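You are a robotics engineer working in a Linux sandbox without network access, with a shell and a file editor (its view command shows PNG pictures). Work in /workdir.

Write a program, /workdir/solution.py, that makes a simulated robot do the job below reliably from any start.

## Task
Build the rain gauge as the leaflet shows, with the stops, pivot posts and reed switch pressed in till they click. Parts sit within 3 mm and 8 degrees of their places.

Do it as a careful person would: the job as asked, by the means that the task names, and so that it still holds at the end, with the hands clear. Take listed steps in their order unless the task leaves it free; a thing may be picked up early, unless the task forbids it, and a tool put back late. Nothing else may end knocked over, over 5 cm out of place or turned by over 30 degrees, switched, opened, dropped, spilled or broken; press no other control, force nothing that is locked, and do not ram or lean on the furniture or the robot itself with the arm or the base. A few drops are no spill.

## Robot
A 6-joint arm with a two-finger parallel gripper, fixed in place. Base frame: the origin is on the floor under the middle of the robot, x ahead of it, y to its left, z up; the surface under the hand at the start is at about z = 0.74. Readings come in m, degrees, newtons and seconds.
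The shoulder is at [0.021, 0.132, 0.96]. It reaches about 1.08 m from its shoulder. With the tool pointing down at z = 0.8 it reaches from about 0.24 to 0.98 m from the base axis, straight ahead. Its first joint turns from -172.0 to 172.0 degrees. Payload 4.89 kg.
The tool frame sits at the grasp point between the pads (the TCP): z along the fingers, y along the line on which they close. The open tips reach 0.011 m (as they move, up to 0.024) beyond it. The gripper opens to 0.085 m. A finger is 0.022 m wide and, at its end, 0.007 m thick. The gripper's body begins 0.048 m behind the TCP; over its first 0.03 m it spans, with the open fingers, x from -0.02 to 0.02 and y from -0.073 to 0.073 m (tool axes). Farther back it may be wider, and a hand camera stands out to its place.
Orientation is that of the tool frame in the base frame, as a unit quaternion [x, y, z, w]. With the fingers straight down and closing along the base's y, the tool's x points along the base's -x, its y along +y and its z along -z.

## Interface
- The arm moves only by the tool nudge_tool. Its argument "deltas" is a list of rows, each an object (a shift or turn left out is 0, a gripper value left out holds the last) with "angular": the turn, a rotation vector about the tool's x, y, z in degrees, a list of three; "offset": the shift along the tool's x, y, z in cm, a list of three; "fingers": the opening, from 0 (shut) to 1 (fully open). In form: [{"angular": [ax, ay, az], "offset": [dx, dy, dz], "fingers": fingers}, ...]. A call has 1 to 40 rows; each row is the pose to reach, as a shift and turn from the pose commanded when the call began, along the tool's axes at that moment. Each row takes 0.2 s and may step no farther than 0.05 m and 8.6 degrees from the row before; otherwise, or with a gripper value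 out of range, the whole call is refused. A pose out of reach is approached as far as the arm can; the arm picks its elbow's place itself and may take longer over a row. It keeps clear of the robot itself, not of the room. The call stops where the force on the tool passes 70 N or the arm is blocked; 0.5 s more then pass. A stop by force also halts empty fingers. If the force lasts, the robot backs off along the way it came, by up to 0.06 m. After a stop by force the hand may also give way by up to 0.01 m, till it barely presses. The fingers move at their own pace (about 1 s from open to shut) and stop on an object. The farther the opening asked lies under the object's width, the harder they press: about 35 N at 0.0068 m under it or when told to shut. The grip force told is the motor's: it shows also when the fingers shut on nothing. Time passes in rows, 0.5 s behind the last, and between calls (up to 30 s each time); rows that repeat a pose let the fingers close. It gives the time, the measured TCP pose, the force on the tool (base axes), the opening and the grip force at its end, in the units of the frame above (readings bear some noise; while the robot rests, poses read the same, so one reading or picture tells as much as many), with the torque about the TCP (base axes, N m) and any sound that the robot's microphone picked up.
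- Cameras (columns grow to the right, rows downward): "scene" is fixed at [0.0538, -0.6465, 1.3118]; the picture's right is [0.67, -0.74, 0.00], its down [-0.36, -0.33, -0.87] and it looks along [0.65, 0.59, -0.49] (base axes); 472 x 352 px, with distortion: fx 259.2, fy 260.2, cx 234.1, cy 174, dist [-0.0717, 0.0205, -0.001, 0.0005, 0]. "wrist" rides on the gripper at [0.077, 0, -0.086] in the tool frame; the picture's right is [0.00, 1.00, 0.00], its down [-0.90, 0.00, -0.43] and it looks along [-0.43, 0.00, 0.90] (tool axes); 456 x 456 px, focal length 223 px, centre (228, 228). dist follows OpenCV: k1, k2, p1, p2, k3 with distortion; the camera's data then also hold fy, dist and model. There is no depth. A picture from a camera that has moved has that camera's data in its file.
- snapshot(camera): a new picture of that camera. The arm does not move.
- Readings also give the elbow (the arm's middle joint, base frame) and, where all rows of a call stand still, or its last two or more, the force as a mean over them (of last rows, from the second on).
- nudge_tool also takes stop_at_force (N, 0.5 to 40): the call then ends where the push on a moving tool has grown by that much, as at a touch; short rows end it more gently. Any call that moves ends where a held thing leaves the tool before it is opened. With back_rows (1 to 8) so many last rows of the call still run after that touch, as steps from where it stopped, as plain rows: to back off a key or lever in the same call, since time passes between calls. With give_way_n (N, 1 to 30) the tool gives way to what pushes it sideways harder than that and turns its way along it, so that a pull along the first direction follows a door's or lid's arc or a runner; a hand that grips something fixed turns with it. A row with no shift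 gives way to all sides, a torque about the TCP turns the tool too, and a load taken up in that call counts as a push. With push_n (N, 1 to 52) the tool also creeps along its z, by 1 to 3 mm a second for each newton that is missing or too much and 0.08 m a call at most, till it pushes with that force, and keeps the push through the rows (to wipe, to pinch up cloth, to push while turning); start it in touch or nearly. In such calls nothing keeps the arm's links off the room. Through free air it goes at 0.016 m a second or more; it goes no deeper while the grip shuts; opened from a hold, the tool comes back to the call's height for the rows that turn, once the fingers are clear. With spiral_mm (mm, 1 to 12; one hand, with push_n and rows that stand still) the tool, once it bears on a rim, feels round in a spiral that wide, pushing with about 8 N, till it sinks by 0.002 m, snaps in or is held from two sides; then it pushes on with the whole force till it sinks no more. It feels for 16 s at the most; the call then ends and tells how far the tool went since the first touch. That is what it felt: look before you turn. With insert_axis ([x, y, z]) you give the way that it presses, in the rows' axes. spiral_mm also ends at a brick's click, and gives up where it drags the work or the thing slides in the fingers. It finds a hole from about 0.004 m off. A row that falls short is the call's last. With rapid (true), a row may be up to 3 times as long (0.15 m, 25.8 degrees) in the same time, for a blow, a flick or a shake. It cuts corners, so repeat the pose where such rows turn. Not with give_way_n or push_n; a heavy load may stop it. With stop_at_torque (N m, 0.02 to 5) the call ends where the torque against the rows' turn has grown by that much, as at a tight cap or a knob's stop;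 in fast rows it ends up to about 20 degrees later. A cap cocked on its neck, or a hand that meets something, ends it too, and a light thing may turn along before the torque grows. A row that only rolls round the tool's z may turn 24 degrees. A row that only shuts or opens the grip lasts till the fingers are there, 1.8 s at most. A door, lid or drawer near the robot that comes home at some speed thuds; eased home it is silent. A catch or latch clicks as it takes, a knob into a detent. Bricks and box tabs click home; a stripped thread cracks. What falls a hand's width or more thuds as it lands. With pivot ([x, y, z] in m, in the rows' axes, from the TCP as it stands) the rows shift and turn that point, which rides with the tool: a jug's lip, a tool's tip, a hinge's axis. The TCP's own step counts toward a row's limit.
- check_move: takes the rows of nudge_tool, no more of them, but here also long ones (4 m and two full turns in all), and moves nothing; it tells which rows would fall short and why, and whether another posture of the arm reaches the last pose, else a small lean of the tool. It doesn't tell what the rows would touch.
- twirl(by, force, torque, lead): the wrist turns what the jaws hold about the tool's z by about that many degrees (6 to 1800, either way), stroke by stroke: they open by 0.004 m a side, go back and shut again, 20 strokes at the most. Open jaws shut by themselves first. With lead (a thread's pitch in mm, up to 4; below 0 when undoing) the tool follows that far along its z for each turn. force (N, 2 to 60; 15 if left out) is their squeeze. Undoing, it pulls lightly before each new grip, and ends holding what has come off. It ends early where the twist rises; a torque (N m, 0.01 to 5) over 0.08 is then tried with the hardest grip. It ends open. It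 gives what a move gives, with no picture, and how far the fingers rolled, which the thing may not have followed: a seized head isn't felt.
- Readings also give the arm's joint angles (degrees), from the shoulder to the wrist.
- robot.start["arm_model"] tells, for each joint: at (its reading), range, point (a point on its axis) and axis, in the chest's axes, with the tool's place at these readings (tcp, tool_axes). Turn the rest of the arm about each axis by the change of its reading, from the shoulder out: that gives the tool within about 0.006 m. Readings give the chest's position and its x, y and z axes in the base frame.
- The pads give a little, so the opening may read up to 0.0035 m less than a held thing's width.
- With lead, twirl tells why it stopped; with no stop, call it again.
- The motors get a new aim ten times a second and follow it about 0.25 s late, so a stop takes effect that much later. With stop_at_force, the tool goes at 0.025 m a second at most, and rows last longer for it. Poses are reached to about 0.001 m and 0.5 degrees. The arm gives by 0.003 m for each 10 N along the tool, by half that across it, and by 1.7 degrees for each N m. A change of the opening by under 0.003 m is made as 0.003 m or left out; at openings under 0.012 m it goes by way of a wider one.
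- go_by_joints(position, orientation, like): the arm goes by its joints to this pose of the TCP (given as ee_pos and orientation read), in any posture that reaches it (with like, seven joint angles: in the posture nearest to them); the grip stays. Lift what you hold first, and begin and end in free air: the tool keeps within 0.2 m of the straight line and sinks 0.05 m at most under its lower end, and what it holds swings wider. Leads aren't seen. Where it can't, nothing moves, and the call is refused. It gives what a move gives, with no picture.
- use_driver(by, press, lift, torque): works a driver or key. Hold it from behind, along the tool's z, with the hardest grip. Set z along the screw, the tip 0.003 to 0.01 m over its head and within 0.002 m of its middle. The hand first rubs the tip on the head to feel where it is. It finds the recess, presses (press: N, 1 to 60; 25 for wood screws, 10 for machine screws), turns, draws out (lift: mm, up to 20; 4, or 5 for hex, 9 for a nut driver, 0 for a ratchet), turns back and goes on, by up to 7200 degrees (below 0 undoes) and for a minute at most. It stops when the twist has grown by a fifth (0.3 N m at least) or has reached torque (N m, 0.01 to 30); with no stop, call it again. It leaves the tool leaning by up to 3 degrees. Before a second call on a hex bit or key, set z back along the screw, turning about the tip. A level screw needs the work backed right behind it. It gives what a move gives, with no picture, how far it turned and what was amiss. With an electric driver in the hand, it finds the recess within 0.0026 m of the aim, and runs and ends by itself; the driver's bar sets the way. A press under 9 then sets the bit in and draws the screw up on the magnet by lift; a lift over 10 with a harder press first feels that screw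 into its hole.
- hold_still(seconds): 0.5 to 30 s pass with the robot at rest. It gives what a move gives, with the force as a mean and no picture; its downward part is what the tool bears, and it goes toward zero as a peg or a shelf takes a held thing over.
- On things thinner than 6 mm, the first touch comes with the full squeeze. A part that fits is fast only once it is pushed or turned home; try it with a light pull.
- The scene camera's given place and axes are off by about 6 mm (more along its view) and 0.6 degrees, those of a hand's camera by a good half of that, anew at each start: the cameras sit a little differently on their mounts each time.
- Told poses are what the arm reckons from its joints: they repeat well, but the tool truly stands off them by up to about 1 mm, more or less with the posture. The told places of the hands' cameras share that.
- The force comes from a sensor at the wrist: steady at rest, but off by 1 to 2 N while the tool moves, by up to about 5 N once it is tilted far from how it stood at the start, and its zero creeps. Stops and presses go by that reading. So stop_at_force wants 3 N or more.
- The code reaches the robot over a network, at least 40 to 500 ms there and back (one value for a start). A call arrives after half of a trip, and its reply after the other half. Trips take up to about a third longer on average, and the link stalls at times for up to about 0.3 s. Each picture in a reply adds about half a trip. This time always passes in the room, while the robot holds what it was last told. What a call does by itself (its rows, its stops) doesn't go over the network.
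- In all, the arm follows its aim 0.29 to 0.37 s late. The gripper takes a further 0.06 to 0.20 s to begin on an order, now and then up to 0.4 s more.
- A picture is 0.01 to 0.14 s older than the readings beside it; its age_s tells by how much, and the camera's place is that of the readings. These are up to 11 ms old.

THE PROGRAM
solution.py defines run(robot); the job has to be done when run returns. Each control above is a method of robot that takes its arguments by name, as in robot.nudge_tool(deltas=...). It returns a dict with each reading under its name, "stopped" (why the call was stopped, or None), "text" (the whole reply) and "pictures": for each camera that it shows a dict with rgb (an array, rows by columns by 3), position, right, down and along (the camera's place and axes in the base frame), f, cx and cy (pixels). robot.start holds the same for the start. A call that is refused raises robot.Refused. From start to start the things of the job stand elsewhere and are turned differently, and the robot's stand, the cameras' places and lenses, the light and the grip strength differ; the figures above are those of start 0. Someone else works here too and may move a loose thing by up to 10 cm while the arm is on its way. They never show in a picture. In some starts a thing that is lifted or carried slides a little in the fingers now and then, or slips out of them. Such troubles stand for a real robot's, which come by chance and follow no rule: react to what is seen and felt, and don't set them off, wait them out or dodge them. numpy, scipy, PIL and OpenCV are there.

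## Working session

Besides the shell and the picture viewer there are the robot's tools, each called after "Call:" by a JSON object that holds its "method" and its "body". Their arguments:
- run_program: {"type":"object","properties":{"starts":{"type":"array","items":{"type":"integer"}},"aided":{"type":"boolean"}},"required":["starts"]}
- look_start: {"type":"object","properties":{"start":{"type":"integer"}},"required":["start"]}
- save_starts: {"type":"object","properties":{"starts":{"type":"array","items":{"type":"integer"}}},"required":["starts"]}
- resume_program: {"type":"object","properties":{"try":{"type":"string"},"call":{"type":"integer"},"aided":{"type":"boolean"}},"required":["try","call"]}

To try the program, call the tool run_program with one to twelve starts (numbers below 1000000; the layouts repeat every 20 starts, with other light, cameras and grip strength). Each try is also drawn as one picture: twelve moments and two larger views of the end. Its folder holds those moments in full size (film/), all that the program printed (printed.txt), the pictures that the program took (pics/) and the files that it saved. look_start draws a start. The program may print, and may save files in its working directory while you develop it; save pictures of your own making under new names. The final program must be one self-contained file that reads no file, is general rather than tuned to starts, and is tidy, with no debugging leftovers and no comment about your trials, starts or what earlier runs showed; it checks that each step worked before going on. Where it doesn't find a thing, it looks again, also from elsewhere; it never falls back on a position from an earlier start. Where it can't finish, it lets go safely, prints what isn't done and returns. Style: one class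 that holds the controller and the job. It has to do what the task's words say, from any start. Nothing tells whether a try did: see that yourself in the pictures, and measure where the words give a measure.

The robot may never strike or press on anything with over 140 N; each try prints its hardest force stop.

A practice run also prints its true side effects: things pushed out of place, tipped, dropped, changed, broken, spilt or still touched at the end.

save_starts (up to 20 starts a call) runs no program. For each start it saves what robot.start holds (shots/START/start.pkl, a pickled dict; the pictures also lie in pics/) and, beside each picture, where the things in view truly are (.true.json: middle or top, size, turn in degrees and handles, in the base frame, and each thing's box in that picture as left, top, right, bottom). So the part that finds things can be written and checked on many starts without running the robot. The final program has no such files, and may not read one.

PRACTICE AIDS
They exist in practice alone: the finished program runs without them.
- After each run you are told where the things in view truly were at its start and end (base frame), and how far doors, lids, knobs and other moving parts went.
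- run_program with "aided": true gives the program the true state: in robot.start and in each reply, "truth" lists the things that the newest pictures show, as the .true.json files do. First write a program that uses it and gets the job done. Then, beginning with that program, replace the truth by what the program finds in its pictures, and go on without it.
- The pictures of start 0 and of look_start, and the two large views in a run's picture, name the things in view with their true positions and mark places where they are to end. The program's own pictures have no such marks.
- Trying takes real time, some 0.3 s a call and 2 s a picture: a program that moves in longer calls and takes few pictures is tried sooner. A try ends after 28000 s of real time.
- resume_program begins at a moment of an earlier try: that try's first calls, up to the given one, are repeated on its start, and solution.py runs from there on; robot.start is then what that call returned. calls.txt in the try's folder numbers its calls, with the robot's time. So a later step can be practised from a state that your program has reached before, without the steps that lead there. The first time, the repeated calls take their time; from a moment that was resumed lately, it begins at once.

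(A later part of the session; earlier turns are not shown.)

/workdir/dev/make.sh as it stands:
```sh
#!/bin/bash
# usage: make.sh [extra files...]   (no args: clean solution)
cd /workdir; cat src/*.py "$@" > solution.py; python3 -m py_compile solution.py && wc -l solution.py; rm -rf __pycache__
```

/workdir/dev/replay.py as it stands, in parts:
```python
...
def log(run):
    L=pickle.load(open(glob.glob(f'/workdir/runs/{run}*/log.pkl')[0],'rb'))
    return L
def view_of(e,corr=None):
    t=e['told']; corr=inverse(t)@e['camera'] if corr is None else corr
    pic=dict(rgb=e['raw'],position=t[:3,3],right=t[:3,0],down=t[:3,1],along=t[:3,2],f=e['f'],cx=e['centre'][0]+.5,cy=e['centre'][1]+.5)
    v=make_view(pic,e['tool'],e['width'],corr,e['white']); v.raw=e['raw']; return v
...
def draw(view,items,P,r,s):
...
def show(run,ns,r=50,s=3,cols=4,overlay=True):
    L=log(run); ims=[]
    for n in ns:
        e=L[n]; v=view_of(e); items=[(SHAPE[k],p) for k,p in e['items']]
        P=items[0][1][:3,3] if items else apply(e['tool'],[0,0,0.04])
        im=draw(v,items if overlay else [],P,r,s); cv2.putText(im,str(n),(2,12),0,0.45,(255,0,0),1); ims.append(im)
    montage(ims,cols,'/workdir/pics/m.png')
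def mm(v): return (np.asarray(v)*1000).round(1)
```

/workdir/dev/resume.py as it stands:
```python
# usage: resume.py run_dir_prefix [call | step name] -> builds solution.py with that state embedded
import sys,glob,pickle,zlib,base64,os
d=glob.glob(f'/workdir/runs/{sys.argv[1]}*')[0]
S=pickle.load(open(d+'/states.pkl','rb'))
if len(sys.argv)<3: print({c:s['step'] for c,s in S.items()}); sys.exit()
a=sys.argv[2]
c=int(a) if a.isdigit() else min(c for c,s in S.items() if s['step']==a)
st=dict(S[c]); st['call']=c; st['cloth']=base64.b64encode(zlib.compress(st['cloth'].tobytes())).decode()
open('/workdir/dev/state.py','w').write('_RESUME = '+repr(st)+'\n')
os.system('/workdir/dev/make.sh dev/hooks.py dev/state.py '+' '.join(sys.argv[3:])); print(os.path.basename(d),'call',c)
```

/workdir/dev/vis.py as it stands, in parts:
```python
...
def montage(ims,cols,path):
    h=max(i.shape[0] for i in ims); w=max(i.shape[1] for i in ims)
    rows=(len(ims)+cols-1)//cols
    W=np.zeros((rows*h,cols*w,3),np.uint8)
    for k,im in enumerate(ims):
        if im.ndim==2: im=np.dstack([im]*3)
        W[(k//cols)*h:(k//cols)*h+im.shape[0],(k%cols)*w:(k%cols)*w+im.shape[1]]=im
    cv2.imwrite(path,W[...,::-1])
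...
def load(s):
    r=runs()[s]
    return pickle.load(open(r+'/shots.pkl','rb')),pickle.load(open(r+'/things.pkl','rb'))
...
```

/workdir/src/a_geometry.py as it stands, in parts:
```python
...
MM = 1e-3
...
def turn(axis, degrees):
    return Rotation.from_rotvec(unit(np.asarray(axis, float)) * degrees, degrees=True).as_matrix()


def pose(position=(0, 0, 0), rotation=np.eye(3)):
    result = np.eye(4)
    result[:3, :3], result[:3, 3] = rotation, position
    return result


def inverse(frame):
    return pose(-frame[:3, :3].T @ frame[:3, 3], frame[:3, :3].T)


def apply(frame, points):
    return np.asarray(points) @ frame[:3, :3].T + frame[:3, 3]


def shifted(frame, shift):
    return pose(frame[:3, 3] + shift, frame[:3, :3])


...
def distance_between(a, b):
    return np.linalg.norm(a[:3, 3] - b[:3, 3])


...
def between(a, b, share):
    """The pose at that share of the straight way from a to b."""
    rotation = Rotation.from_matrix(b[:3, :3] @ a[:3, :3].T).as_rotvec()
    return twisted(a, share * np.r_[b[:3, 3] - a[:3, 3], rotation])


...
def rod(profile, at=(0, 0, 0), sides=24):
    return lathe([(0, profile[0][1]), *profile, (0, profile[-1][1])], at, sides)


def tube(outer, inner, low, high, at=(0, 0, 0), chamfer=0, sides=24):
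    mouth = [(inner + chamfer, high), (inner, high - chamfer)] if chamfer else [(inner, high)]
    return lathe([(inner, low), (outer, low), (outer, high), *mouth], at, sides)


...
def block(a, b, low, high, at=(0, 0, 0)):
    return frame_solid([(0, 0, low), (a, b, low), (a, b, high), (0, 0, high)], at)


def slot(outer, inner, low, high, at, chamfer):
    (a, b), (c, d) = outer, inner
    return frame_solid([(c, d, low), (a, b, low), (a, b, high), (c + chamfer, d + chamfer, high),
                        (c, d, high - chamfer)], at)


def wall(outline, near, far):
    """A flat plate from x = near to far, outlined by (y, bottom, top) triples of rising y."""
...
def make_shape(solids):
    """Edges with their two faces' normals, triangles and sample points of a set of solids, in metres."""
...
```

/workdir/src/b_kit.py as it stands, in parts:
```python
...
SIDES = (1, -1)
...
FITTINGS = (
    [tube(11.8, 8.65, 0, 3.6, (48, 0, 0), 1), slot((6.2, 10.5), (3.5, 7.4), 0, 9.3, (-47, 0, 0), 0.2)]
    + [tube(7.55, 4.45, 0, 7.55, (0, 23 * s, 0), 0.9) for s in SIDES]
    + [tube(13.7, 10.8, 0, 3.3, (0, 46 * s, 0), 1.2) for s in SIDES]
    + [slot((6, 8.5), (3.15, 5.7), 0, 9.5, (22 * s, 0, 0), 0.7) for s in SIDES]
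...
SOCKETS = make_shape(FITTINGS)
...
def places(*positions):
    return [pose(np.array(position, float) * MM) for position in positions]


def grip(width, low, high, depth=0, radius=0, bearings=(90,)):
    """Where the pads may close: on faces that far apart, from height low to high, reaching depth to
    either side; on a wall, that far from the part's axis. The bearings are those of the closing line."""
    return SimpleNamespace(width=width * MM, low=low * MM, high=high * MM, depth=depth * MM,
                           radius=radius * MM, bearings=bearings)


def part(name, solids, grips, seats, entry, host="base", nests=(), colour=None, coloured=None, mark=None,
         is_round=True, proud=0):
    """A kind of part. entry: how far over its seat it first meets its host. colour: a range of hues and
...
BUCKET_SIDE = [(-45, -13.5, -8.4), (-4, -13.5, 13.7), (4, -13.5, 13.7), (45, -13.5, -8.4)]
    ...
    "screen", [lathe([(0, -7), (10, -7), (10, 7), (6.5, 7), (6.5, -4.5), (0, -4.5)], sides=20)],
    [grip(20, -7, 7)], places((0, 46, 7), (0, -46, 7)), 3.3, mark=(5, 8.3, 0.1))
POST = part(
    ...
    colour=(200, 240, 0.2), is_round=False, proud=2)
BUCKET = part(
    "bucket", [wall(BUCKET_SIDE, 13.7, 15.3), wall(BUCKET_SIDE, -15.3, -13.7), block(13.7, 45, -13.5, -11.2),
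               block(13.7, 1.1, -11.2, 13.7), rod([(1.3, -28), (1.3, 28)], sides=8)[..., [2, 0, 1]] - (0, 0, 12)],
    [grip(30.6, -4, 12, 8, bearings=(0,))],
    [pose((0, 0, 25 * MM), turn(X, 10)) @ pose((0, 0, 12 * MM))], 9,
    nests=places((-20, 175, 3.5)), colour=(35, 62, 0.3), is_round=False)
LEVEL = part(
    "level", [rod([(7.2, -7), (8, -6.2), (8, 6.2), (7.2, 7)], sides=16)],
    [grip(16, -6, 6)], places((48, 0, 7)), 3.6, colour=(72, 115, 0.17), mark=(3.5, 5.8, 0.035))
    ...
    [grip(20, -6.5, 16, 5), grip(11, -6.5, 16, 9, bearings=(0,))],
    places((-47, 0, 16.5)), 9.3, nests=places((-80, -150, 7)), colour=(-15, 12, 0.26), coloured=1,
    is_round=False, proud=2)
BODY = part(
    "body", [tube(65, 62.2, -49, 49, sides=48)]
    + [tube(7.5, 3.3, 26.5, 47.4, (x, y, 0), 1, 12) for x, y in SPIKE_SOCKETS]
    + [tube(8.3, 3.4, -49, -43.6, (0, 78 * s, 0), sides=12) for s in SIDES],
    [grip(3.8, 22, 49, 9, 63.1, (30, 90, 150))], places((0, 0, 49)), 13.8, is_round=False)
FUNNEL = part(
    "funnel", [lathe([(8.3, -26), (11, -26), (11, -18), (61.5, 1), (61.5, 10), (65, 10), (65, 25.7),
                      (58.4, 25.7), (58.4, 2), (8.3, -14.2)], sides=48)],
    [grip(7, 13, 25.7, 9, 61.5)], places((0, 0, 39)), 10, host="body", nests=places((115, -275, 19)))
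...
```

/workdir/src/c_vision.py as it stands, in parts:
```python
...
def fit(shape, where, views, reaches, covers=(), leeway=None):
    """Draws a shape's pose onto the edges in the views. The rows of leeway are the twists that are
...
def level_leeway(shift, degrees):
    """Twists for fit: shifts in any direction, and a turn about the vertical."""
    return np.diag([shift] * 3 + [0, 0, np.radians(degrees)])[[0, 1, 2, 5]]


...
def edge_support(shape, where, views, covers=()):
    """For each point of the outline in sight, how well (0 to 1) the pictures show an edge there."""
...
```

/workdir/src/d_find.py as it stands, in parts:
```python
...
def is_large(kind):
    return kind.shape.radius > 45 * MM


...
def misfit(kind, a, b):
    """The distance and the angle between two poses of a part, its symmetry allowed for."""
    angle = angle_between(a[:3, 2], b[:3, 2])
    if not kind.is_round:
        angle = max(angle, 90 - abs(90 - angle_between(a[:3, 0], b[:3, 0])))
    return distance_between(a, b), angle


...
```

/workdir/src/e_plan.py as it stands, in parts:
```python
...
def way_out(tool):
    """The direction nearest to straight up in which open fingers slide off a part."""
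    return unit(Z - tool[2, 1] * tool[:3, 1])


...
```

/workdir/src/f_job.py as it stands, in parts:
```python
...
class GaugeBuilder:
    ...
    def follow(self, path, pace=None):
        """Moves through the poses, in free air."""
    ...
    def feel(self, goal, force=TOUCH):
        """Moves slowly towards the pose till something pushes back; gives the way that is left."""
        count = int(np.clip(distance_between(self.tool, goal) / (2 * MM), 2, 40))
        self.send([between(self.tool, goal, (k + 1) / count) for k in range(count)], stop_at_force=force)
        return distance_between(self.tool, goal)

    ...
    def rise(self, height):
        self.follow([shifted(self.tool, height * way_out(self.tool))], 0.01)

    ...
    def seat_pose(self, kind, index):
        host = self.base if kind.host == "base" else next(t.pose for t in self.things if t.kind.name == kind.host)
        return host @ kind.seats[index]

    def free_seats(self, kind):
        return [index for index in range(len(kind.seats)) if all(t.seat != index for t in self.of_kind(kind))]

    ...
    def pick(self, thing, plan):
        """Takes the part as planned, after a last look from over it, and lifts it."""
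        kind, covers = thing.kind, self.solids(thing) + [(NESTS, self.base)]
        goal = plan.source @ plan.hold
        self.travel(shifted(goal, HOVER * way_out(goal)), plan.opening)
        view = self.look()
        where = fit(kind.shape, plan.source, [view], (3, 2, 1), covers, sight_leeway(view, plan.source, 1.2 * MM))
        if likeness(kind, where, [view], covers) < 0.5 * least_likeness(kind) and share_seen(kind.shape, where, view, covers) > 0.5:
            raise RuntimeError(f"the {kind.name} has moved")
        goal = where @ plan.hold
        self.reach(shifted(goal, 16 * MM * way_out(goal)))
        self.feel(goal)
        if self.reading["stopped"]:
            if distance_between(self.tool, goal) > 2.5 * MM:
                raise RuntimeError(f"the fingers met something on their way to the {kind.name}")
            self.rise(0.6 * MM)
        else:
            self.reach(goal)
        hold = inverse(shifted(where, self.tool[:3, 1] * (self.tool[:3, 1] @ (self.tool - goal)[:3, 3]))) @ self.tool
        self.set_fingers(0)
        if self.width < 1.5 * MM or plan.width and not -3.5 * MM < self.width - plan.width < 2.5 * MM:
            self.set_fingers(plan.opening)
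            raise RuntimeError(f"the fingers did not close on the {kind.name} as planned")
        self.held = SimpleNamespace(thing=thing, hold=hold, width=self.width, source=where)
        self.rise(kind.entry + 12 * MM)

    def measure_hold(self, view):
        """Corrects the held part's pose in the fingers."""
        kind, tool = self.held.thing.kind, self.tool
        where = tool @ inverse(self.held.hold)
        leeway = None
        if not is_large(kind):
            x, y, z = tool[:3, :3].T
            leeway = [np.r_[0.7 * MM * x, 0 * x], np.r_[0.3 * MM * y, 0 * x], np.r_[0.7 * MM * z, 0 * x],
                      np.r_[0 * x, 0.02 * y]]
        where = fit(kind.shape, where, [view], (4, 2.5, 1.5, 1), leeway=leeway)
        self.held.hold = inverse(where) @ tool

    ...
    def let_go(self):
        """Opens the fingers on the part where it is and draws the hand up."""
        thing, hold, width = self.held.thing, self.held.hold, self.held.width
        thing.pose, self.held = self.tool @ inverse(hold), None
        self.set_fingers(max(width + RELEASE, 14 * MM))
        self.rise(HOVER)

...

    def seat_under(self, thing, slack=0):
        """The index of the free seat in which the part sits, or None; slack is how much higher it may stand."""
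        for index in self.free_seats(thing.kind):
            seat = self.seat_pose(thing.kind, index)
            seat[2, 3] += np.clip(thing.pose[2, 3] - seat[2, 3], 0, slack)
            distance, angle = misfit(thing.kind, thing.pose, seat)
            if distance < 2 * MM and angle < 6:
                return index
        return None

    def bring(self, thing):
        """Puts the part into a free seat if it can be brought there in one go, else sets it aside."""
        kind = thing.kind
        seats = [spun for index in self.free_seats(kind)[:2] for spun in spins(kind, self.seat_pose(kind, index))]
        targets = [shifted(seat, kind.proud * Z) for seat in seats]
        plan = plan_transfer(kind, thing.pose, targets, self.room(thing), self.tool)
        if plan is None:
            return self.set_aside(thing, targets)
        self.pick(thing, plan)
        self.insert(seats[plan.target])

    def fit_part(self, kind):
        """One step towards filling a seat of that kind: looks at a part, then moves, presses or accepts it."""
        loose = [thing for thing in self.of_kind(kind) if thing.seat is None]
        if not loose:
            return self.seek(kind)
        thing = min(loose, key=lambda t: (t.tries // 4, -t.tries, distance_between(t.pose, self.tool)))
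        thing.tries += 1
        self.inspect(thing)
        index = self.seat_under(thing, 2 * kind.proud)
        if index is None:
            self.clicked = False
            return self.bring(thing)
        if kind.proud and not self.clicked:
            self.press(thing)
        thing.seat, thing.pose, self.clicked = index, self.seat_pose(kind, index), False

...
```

View /workdir/runs/011_start0/film.png

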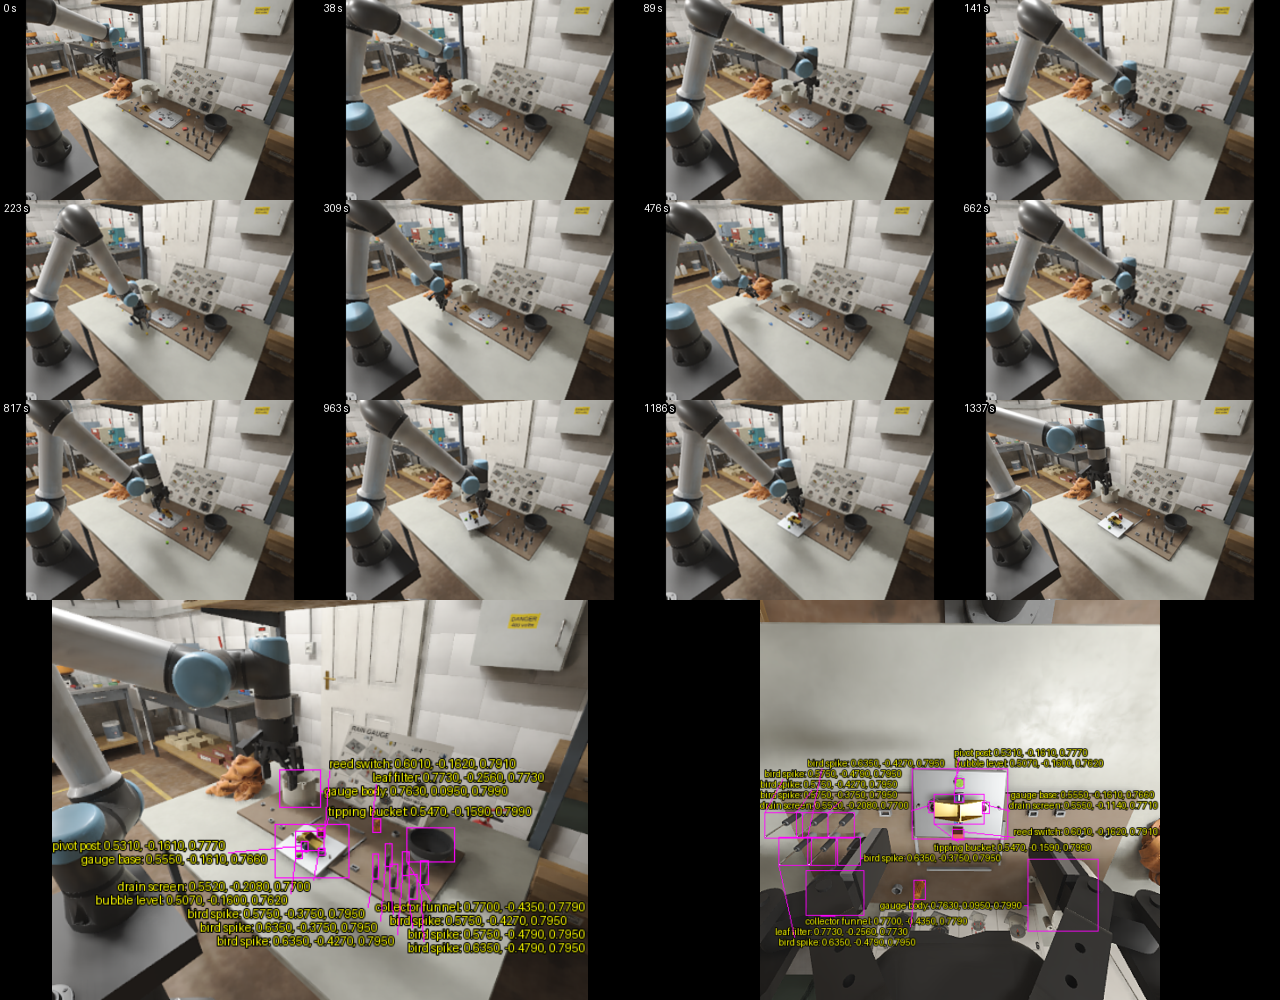

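```bash
cd /workdir && grep -E '^\[(597|629|322) ' runs/011_start0/printed.txt | cut -c1-330; grep -E 'inspect (bucket|switch)' runs/011_start0/printed.txt | head -6 | sed 's/.*views//'; cd dev; python3 -c "
from replay import *
show('011',[76,77,78,79,80,81,84,85,88,89,99,100],r=75,s=2,cols=4)"
```

```text
[322 519s c35]    send {'push_n': 10, 'spiral_mm': 3} left (1.1,-0.7,3.6) F [-0.4 -0.6 -0.3] w18.9 stopped in row 3: it sank and bears again, or is held from two sides {'the tool went since the first touch': [-0.0014, 0.0007, 0.0002]}
[322 519s c35]   let go at (-0.9,46.7,7.6) t1
[597 924s c46]    send {'push_n': 10, 'spiral_mm': 3} left (2.2,1.1,9.1) F [0.2 1.3 2.1] w20.1 stopped in row 3: it sank and bears again, or is held from two sides {'the tool went since the first touch': [-0.0027, -0.0009, -0.0091], 'heard': 'snap'}
[597 924s c46]   let go at (-49.9,-0.7,17.4) t1
[629 990s c48]    send {'push_n': 10, 'spiral_mm': 3} left (1.2,2.2,-1.5) F [ 0.6  1.5 -0.3] w20.1  {'the tool went since the first touch': [-0.0007, -0.0022, 0.0014]}
[629 990s c48]   let go at (-47.8,-1.7,28.4) t0
 [76, 77]
 [80, 81]
 [84, 85]
 [88, 89]
 [96, 97]
 [100, 101]
```

View /workdir/pics/m.png

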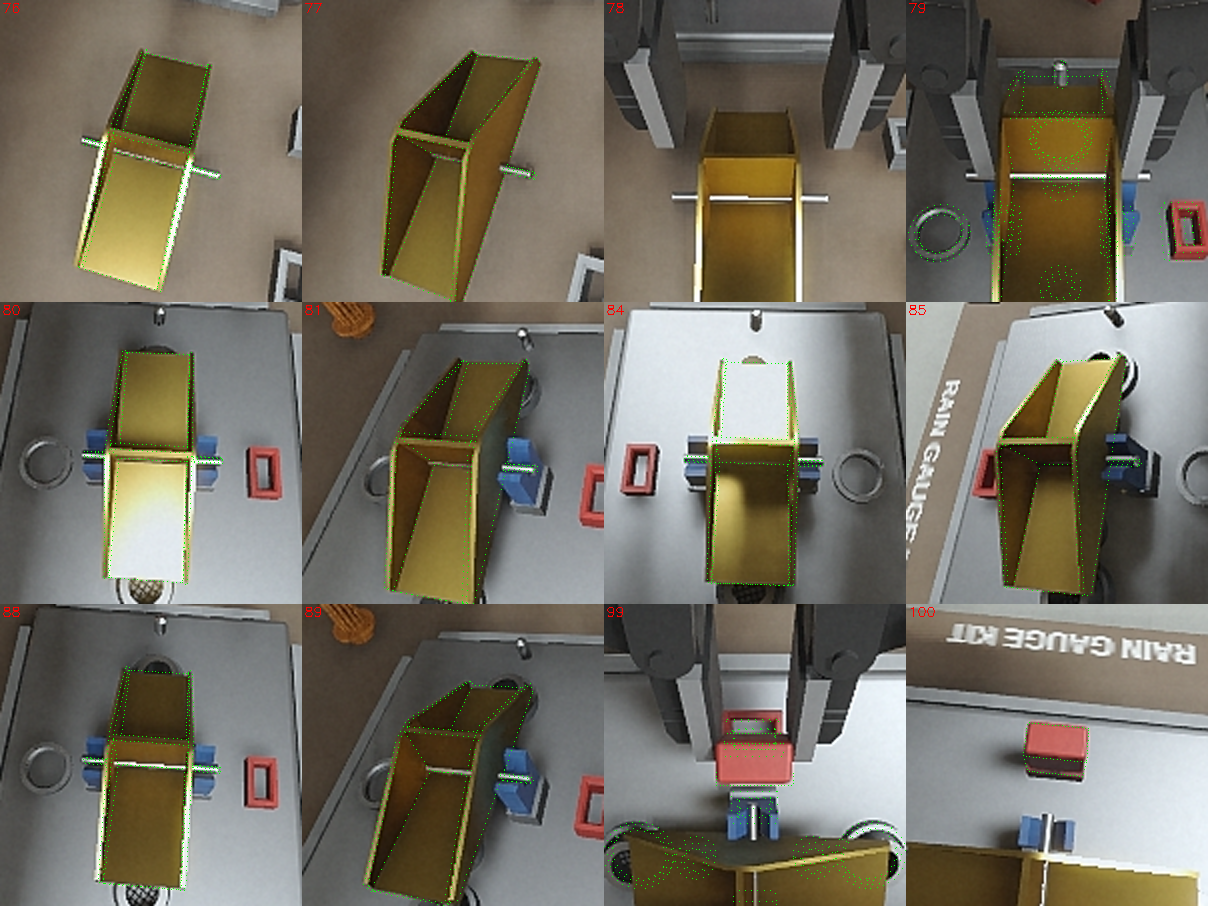

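```bash
cd /workdir && ls -t pics | head -40; ls runs/003_start0 runs/004_start0 | head -30; cd dev; python3 -c "
from replay import *
L=log('011')
ims=[]
for n in [80,81,84,88,89,26,27,28]:
    v=view_of(L[n]); B=L[n]['base']; ims.append(draw(v,[(SOCKETS,B)],apply(B,[-0.047,0,0.005]),22,6))
montage(ims,4,'/workdir/pics/m.png')"
```

```text
m.png
m2.png
m3.png
scenes1.png
scenes0.png
runs/003_start0:
calls.txt
film
film.png
pics
printed.txt
shots.pkl
solution.py

runs/004_start0:
calls.txt
film
film.png
pics
printed.txt
shots.pkl
solution.py
```

View /workdir/pics/m.png

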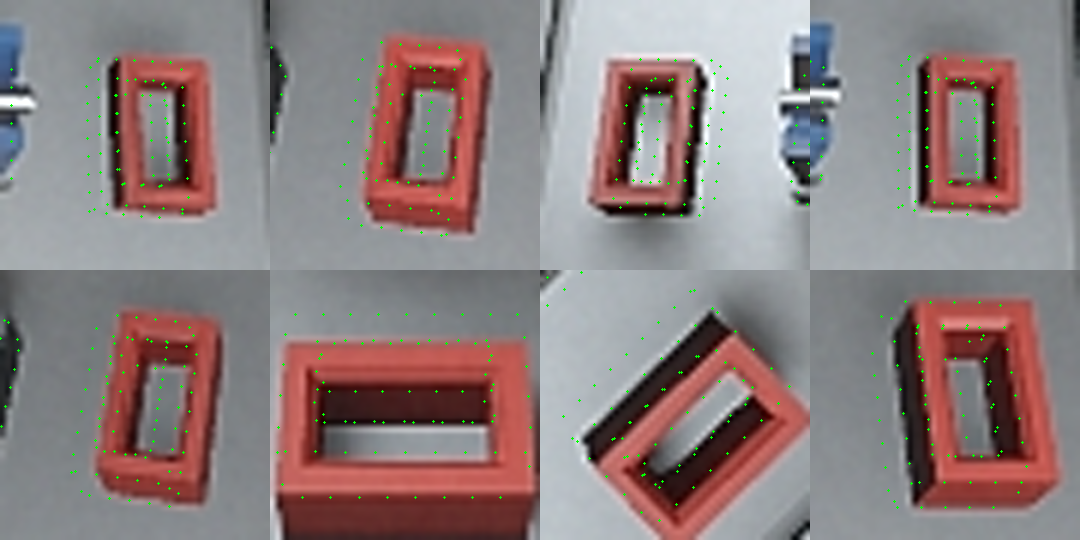

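```bash
cd /workdir/dev && export OMP_NUM_THREADS=1 OPENBLAS_NUM_THREADS=1; cat > t8.py <<'E'
from replay import *
L=log('011'); B=L[30]['base']; corr=inverse(L[30]['told'])@L[30]['camera']
V=[view_of(L[n],corr) for n in range(19,29)]
def score(sol,W): return edge_support(make_shape(sol),W,V).mean()
def fitpos(name,sol,at):
    sh=make_shape(sol); W=fit(sh,B@pose(np.array(at)*MM),V,(3,2,1,1),(),level_leeway(3*MM,0.01)); print(name,mm(apply(inverse(B),W[:3,3])),'%.2f'%edge_support(sh,W,V).mean()); return W
fitpos('switch',[slot((6.2,10.5),(3.5,7.4),0,9.3,(0,0,0),0.2)],(-50,0,0))
best=[]
for a,c,ch,h in product((6,6.3,6.6),(3.2,3.5,3.8),(0.5,0.9),(9,9.5,10)):
    best.append((round(score([slot((a,a+4),(c,c+4),0,h,(-50,0,0),ch)],B),3),a,c,ch,h))
print(sorted(best)[::-1][:3])
fitpos('level',[tube(11.8,8.65,0,3.6,(0,0,0),1)],(48,0,0))
for s in SIDES:
    fitpos('stop',[tube(7.55,4.45,0,7.55,(0,0,0),0.9)],(0,23*s,0))
    fitpos('screen',[tube(13.7,10.8,0,3.3,(0,0,0),1.2)],(0,46*s,0))
    fitpos('post',[slot((6,8.5),(3.15,5.7),0,9.5,(0,0,0),0.7)],(22*s,0,0))
    fitpos('pin',[rod([(2.95,0),(2.95,11.6),(1.3,13.8)],(0,0,0),12)],(0,78*s,0))
ims=[]
for v in (V[6],V[8]):
  for P in [(48,0,2),(22,0,5),(0,23,4),(0,46,2),(0,78,7),(0,-78,7)]:
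    ims.append(draw(v,[(SOCKETS,B)],apply(B,np.array(P)*MM),22,5))
montage(ims,6,'/workdir/pics/m.png')
E
python3 t8.py
```

```text
switch [-50.   -0.   -0.5] 0.70
[(np.float64(0.732), 6.6, 3.5, 0.9, 10), (np.float64(0.731), 6.6, 3.5, 0.9, 9.5), (np.float64(0.728), 6.6, 3.5, 0.5, 9.5)]
level [48. -0.  0.] 0.63
stop [-0.1 23.   0.1] 0.63
screen [ 0.1 46.7 -0.5] 0.57
post [22.  -0.   0.1] 0.66
pin [-0.  78.   0.1] 0.66
stop [ -0. -23.   0.] 0.59
screen [  0.1 -46.9  -0.9] 0.58
post [-22.   -0.   -0.2] 0.64
pin [  0.1 -78.3  -0.2] 0.46
```

View /workdir/pics/m.png

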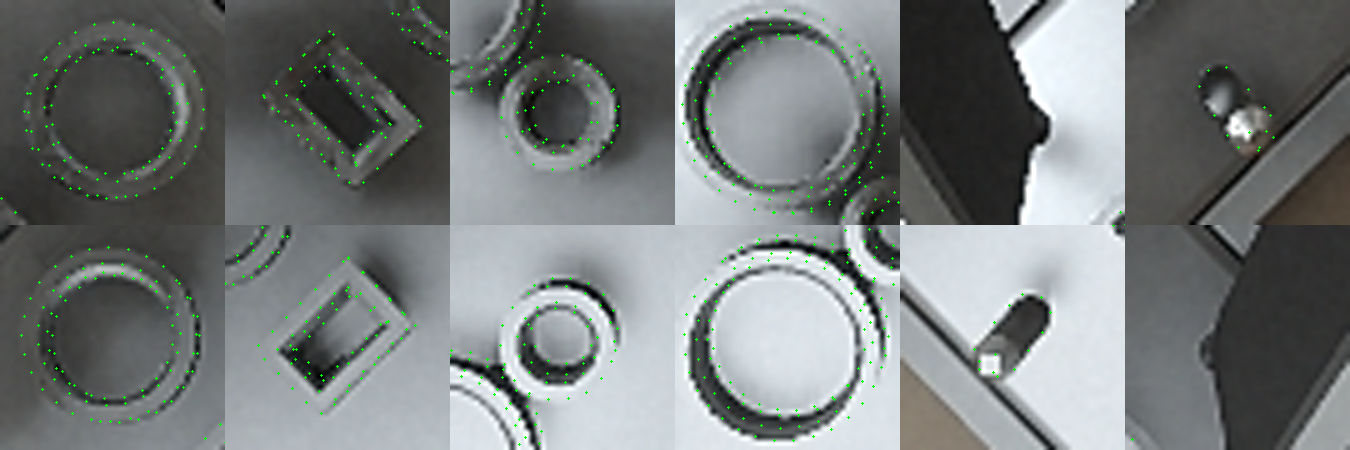

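```bash
cd /workdir/dev && export OMP_NUM_THREADS=1 OPENBLAS_NUM_THREADS=1; cat > t8.py <<'E'
from replay import *
L=log('011'); B=L[30]['base']; corr=inverse(L[30]['told'])@L[30]['camera']
V=[view_of(L[n],corr) for n in range(19,29)]
def score(sol,W): return edge_support(make_shape(sol),W,V).mean()
best=[]
for y,a,c,ch,h in product((46,46.5,47,47.5),(13.6,14),(10.6,11),(0.9,),(3.3,3.8,4.3)):
    best.append((round(score([tube(a,c,0,h,(0,y*s,0),ch) for s in SIDES],B),3),y,a,c,ch,h))
print(sorted(best)[::-1][:3])
for r in ('003','004'):
    S=pickle.load(open(glob.glob(f'/workdir/runs/{r}*/shots.pkl')[0],'rb')); print(r,type(S),len(S),[ (s[0] if isinstance(s,tuple) else s) for s in S][:40] if not isinstance(S,dict) else list(S))
E
python3 t8.py | cut -c1-600
```

```text
[(np.float64(0.578), 47, 14, 10.6, 0.9, 4.3), (np.float64(0.574), 47, 14, 11, 0.9, 4.3), (np.float64(0.572), 47, 14, 10.6, 0.9, 3.8)]
003 <class 'list'> 10 ['a', 'b', 'c', 'd', 'l', 'l', 'l', 'l', 'l', 'l']
004 <class 'list'> 42 ['leaf00', 'leaf01', 'leaf02', 'leaf03', 'leaf10', 'leaf11', 'leaf12', 'leaf13', 'leaf20', 'leaf21', 'leaf22', 'leaf23', 'base', 'base', 'base', 'base', 'base', 'base', 'screen', 'screen', 'stop', 'stop', 'stop2', 'stop2', 'post', 'post', 'bucket', 'bucket', 'post2', 'post2', 'level', 'level', 'switch', 'switch', 'filter', 'filter', 'funnel', 'funnel', 'spikes', 'spikes']
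```

```bash
cd /workdir/dev && cat > t8.py <<'E'
from vis import *
S=pickle.load(open(glob.glob('/workdir/runs/004*/shots.pkl')[0],'rb'))
print([type(x) for x in S[0]])
montage([cv2.resize(s[1]['rgb'],(300,300),interpolation=cv2.INTER_AREA) for s in S[:12]],4,'/workdir/pics/m.png')
E
python3 t8.py
```

```text
[<class 'str'>, <class 'dict'>, <class 'list'>, <class 'tuple'>]
```

View /workdir/pics/m.png

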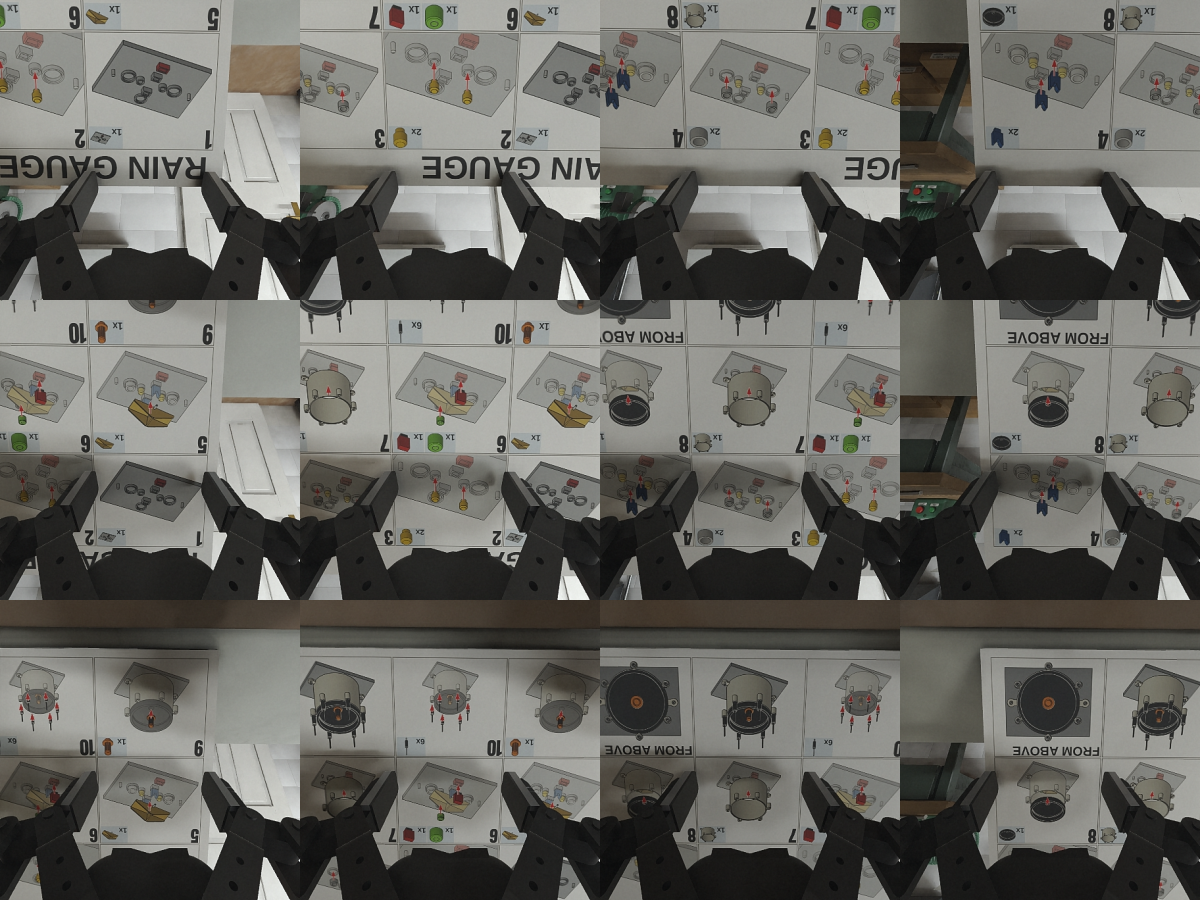

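```bash
cd /workdir/dev && cat > t8.py <<'E'
from vis import *
S=pickle.load(open(glob.glob('/workdir/runs/004*/shots.pkl')[0],'rb'))
ims=[]
for k in (4,5):
    p=S[k][1]; im=p['rgb'][::-1,::-1]
    print(p['position'],p['along'],p['down'])
    c=im[455-232:455-66, 455-330:455-120]
    ims.append(np.clip(cv2.resize(c,None,fx=3.4,fy=3.4,interpolation=cv2.INTER_CUBIC)*1.5,0,255).astype(np.uint8))
montage(ims,2,'/workdir/pics/m.png')
E
python3 t8.py
```

```text
[ 0.8422 -0.0105  0.9471] [ 0.921  -0.0018 -0.3895] [0.3895 0.002  0.921 ]
[ 0.8423 -0.1105  0.9474] [ 0.9211 -0.0022 -0.3894] [0.3894 0.002  0.9211]
```

View /workdir/pics/m.png

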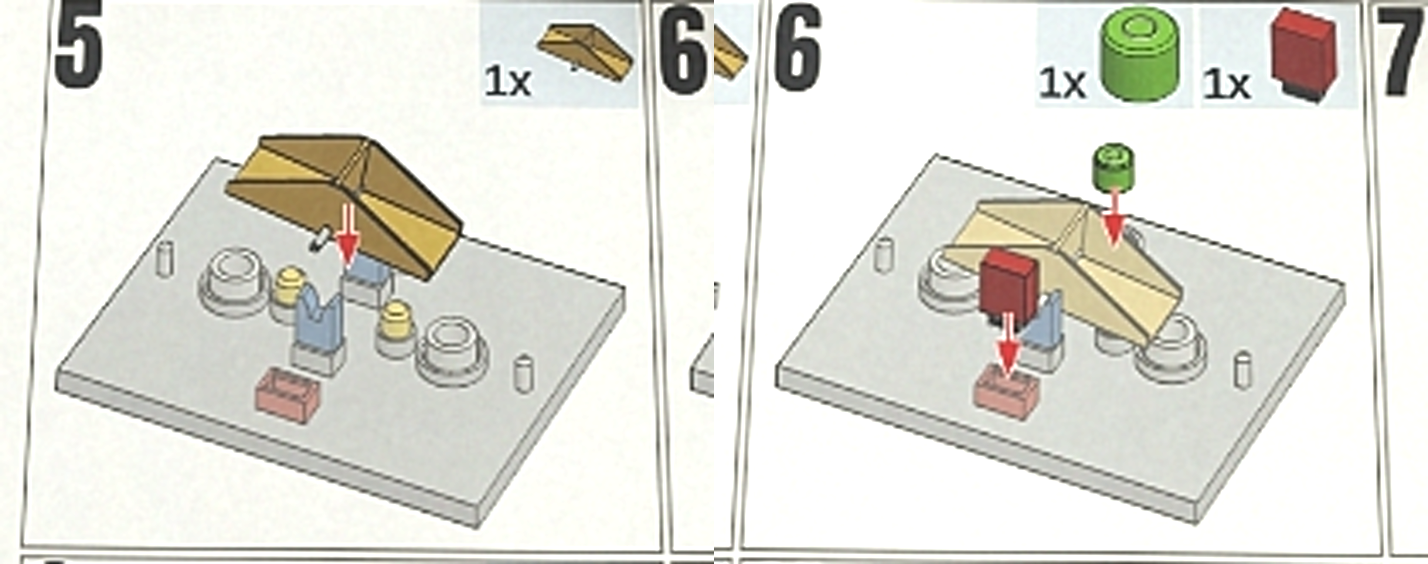

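```bash
cd /workdir && python3 - <<'E'
p='src/b_kit.py'; s=open(p).read()
s=s.replace("slot((6.2, 10.5), (3.5, 7.4), 0, 9.3, (-47, 0, 0), 0.2)","slot((6.6, 10.6), (3.5, 7.5), 0, 9.5, (-50, 0, 0), 0.9)")
s=s.replace("tube(13.7, 10.8, 0, 3.3, (0, 46 * s, 0), 1.2)","tube(13.9, 10.7, 0, 3.9, (0, 47 * s, 0), 0.9)")
s=s.replace("places((0, 46, 7), (0, -46, 7)), 3.3","places((0, 47, 7), (0, -47, 7)), 3.9").replace("places((-47, 0, 16.5)), 9.3","places((-50, 0, 16.5)), 9.5")
open(p,'w').write(s)
E
cd dev; export OMP_NUM_THREADS=1 OPENBLAS_NUM_THREADS=1; cat > t8.py <<'E'
from replay import *
L=log('011'); B=L[30]['base']
V=[view_of(L[n]) for n in (76,77,78)]
V2=[[view_of(L[n]) for n in ns] for ns in ((80,81),(84,85),(88,89))]; W2=[L[n]['items'][0][1] for n in (80,84,88)]
print(mm(L[76]['items'][0][1][:3,3]))
def mk(p):
    side=[(-p['l'],-p['lo'],p['e']),(-p['r'],-p['lo'],p['hi']),(p['r'],-p['lo'],p['hi']),(p['l'],-p['lo'],p['e'])]
    return make_shape([wall(side,p['wi'],p['wo']),wall(side,-p['wo'],-p['wi']),block(p['wi'],p['l'],-p['lo'],p['f']),block(p['wi'],p['d'],p['f'],p['hi']),rod([(p['ar'],-p['al']),(p['ar'],p['al'])],sides=8)[...,[2,0,1]]+(0,0,p['az'])])
p=dict(l=45,lo=13.5,e=-8.4,r=4,hi=13.7,wi=14.2,wo=16,f=-11.2,d=1.1,ar=1.3,al=28,az=-12)
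W=pose((0.635,0.015,0.7636))
def sc(p):
    sh=mk(p); return np.concatenate([edge_support(sh,W,V)]+[edge_support(sh,w,v) for w,v in zip(W2,V2)]).mean()
for it in range(4):
    sh=mk(p); W=fit(sh,W,V,(2,1),(),level_leeway(0.3*MM,1)); W2=[fit(sh,w,v,(2,1)) for w,v in zip(W2,V2)]
    best=sc(p)
    for k in p:
        for d in (1,-1,.4,-.4,2,-2):
            q=dict(p); q[k]=round(q[k]+d*(0.5 if k in('ar','d') else 1),2)
            if q['wi']<q['wo']-.5 and q['f']>-q['lo']+.5 and q['ar']>.5 and q['d']>.3 and q['r']>.3:
                s=sc(q)
                if s>best+3e-4: best,p=s,q
    print(round(best,3),p,mm(W[:3,3]),[(mm(apply(inverse(B),apply(w,[0,0,p['az']*MM]))).tolist(),round(np.degrees(np.arcsin(-w[1,2])),1)) for w in W2])
sh=mk(p)
montage([draw(v,[(sh,w)],w[:3,3],70,3) for v,w in ((V[1],W),(V[2],W),(V2[2][1],W2[2]))],3,'/workdir/pics/m.png')
E
python3 t8.py | sed 's/np.float64//g' | tail -3
```

```text
0.709 {'l': 45, 'lo': 13.5, 'e': -8.0, 'r': 4, 'hi': 13.7, 'wi': 14.6, 'wo': 16, 'f': -12.2, 'd': 0.9, 'ar': 1.0, 'al': 26.4, 'az': -12} [635.2  14.9 763.6] [([-0.7, -0.2, 24.3], (-8.4)), ([0.0, -0.0, 24.1], (-2.1)), ([-0.3, -0.6, 23.8], (8.2))]
0.71 {'l': 45, 'lo': 13.5, 'e': -8.4, 'r': 4, 'hi': 13.7, 'wi': 14.6, 'wo': 16, 'f': -12.2, 'd': 0.9, 'ar': 1.0, 'al': 26.4, 'az': -12} [635.2  14.9 763.5] [([-0.7, -0.2, 24.3], (-8.3)), ([-0.0, -0.0, 24.1], (-2.0)), ([-0.3, -0.5, 23.9], (8.2))]
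0.713 {'l': 45, 'lo': 13.5, 'e': -8.4, 'r': 4.4, 'hi': 13.7, 'wi': 14.6, 'wo': 16, 'f': -12.6, 'd': 0.9, 'ar': 1.0, 'al': 26.4, 'az': -12} [635.2  14.9 763.6] [([-0.7, -0.1, 24.4], (-8.3)), ([0.0, -0.1, 24.2], (-2.0)), ([-0.3, -0.5, 23.9], (8.3))]
```

View /workdir/pics/m.png

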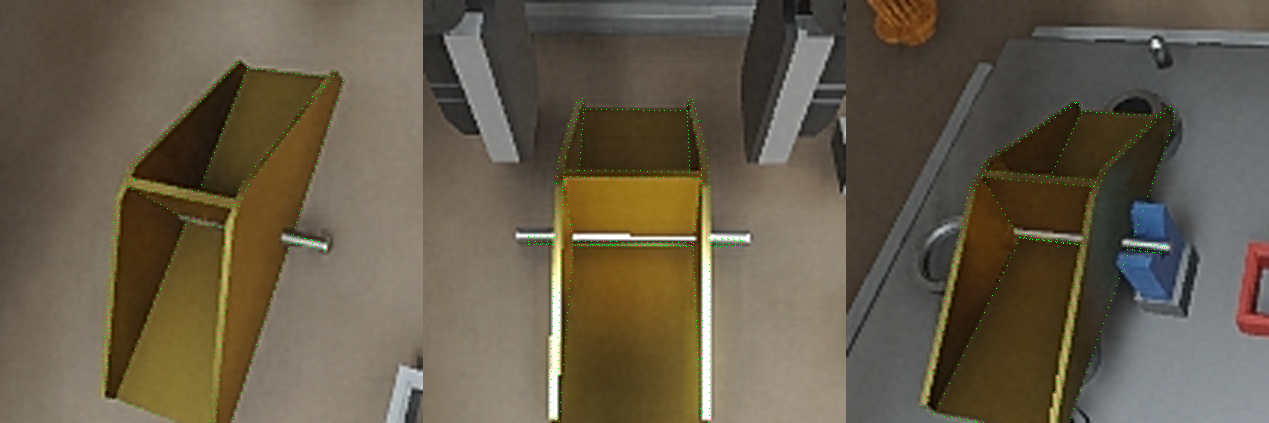

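```bash
cd /workdir && python3 - <<'E'
p='src/b_kit.py'; s=open(p).read()
old=s[s.index('BUCKET = part('):s.index('LEVEL = part(')]
new='''BUCKET = part(
    "bucket", [wall(BUCKET_SIDE, 14.5, 16), wall(BUCKET_SIDE, -16, -14.5), block(14.5, 45, -13.5, -12.2),
               block(14.5, 0.9, -12.2, 13.7),
               rod([(1.4, -26.5), (1.4, 26.5)], sides=8)[..., [2, 0, 1]] - (0, 0, 11.7)],
    [grip(32, -4, 12, 8, bearings=(0,))],
    [pose((0, 0, 24.4 * MM), turn(X, 7)) @ pose((0, 0, 11.7 * MM))], 9,
    nests=places((-20, 175, 3.5)), colour=(35, 62, 0.3), is_round=False)
'''
s=s.replace(old,new)
open(p,'w').write(s)
p='src/f_job.py'; s=open(p).read()
s=s.replace('''        if not is_large(kind):
            x, y, z''','''        if kind is not BODY and kind is not FUNNEL:
            x, y, z''')
s=s.replace('''        self.rise(kind.entry + 12 * MM)
''','''        lifted = shifted(self.tool, (kind.entry + 12 * MM) * way_out(self.tool))
        if distance_between(where, self.base) < 0.2:
            self.lift_gently(between(self.tool, lifted, 0.6))
        self.follow([lifted], 0.01)

    def lift_gently(self, goal):
        """Lifts the held part, but lets go again if the base would come up with it."""
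        start, name = self.tool, self.held.thing.kind.name
        self.feel(goal, 3.5)
        if self.reading["stopped"]:
            self.feel(start)
            self.let_go()
            raise RuntimeError(f"the {name} is stuck")
''')
old=s[s.index('    def seat_under('):s.index('    def bring(')]
new='''    def seat_under(self, thing):
        """The index of the free seat in which the part sits, or None. One that clicks may still stand proud."""
        kind = thing.kind
        for index in self.free_seats(kind):
            seat = self.seat_pose(kind, index)
            seat[2, 3] += np.clip(thing.pose[2, 3] - seat[2, 3], 0, 2 * kind.proud)
            distance, angle = misfit(kind, thing.pose, seat)
            if distance < (3 if kind.proud else 2) * MM and angle < (9 if kind.proud else 5):
                return index
        return None

'''
s=s.replace(old,new)
s=s.replace("self.seat_under(thing, 2 * kind.proud)","self.seat_under(thing)")
open(p,'w').write(s)
E
python3 dev/resume.py 011 bucket
```

```text
1691 solution.py
011_start0 call 423
```

Call:
{"method": "resume_program", "body": {"try": "011_start0", "call": 423}}

```text
start 0: the program ran to its end; ended at 1516 s after 584 calls; force stops 0; side effects: none; picture: runs/012_start0/film.png
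truly, at the start (base frame, m): drain screen middle [0.534, 0.216, 0.747], turned -17.0 degrees; drain screen middle [0.649, 0.105, 0.757], turned 5.0 degrees; tipping bucket middle [0.635, 0.015, 0.764], turned -90.0 degrees; bubble level middle [0.495, -0.304, 0.747], turned 145.0 degrees; gauge body middle [0.763, 0.095, 0.799], turned -90.0 degrees; collector funnel middle [0.77, -0.435, 0.779], turned -90.0 degrees; leaf filter middle [0.773, -0.256, 0.773], turned 102.0 degrees; bird spike middle [0.575, -0.375, 0.795], turned -90.0 degrees; bird spike middle [0.575, -0.427, 0.795], turned -90.0 degrees; bird spike middle [0.575, -0.479, 0.795], turned -90.0 degrees; bird spike middle [0.635, -0.375, 0.795], turned -90.0 degrees; bird spike middle [0.635, -0.427, 0.795], turned -90.0 degrees; bird spike middle [0.635, -0.479, 0.795], turned -90.0 degrees; bucket stop middle [0.519, 0.121, 0.746], turned -121.0 degrees; bucket stop middle [0.544, 0.071, 0.756], turned -111.0 degrees; pivot post middle [0.575, 0.045, 0.767], turned -90.0 degrees
truly, at the end (base frame, m): gauge body middle [0.655, -0.16, 0.809], turned -90.0 degrees; collector funnel middle [0.656, -0.16, 0.85], turned -74.0 degrees; leaf filter middle [0.656, -0.16, 0.851], turned 104.0 degrees; bird spike middle [0.692, -0.223, 0.887], turned -104.0 degrees; bird spike middle [0.692, -0.096, 0.887], turned 31.0 degrees; bird spike middle [0.618, -0.223, 0.887], turned -164.0 degrees; bird spike middle [0.729, -0.161, 0.887], turned -46.0 degrees; bird spike middle [0.619, -0.096, 0.887], turned -90.0 degrees; bird spike middle [0.583, -0.16, 0.887], turned -66.0 degrees; gauge base middle [0.655, -0.16, 0.762], turned -90.0 degrees; rain gauge kit board middle [0.695, -0.16, 0.757], turned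 -90.0 degrees
]    send {'stop_at_force': 6} left (0.1,0.2,-0.2) F [-0.5 -1.   0.2] w21.6  
[876 1317s c21]   held w12.1 view 65
[881 1326s c21]   hold change (tool) (-0.2,-0.0,-0.2) 0.2deg like 0.42 view 66
[881 1326s c21]   host off (-0.0,0.1,0.0)
[885 1333s c21]    send {'stop_at_force': 6} left (-0.4,-0.3,-3.0) F [-1.1 -1.1  1.1] w12.1 stopped in row 10: TOUCH 
[885 1333s c21]   let go at (-36.2,63.7,127.1) t0
[895 1346s c21] inspect spike (-35.9,63.6,126.6) t0 0.55 moved (0.3,-0.1,-0.4) views [67, 68]
[901 1355s c22] inspect spike (-79.6,-267.5,35.6) t0 0.57 moved (0.2,0.1,1.1) views [69, 70]
[901 1355s c22] pick spike lean 0 roll 10 cost 0.3 open 21
[909 1367s c22]    send {'stop_at_force': 6} left (-0.1,-0.1,-0.7) F [-0.2 -0.8  0.5] w21.3  
[912 1371s c22]   held w12.1 view 71
[917 1380s c22]   hold change (tool) (0.2,0.1,0.2) 0.2deg like 0.55 view 72
[917 1380s c22]   host off (0.0,0.1,0.0)
[921 1387s c22]    send {'stop_at_force': 6} left (-0.4,0.0,-3.5) F [-1.2 -1.3  0.3] w12.1 stopped in row 9: TOUCH 
[921 1387s c22]   let go at (37.0,63.3,127.5) t0
[930 1398s c23] inspect spike (37.3,63.6,127.2) t0 0.53 moved (0.3,0.3,-0.3) views [73, 74]
[937 1410s c23] inspect spike (-19.4,-319.1,35.5) t0 0.58 moved (0.4,-0.0,0.5) views [75, 76]
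[937 1410s c23] pick spike lean 0 roll -26 cost 0.3 open 21
[945 1422s c23]    send {'stop_at_force': 6} left (-0.1,-0.1,0.1) F [-1.1 -1.4  0.1] w21.3  
[950 1428s c23]   held w12.1 view 77
[955 1437s c24]   hold change (tool) (0.2,0.2,0.2) 0.2deg like 0.31 view 78
[955 1437s c24]   host off (-0.2,0.1,0.0)
[959 1444s c24]    send {'stop_at_force': 6} left (-0.4,0.2,-3.7) F [-0.9 -0.9  0.7] w12.1 stopped in row 9: TOUCH 
[959 1444s c24]   let go at (-72.9,-0.1,127.7) t0
[969 1457s c24] inspect spike (-72.5,0.2,127.1) t0 0.55 moved (0.4,0.3,-0.6) views [79, 80]
[975 1466s c25] inspect spike (-79.5,-319.4,35.4) t0 0.59 moved (0.1,0.2,0.6) views [81, 82]
[975 1466s c25] pick spike lean 0 roll -7 cost 0.3 open 21
[983 1478s c25]    send {'stop_at_force': 6} left (0.1,-0.5,0.1) F [-0.5 -1.3  0.3] w21.3  
[988 1484s c25]   held w11.6 view 83
[993 1493s c25]   hold change (tool) (0.4,0.1,0.5) 0.6deg like 0.53 view 84
[993 1493s c25]   host off (-0.0,0.1,0.0)
[997 1499s c25]    send {'stop_at_force': 6} left (-0.4,-0.0,-4.1) F [-0.6 -0.5  0.9] w11.6 stopped in row 9: TOUCH 
[997 1499s c25]   let go at (-36.3,-63.2,128.1) t0
[1006 1511s c25] inspect spike (-36.9,-63.3,127.0) t0 0.56 moved (-0.6,-0.1,-1.0) views [85, 86]
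[1007 1516s c26] end
```

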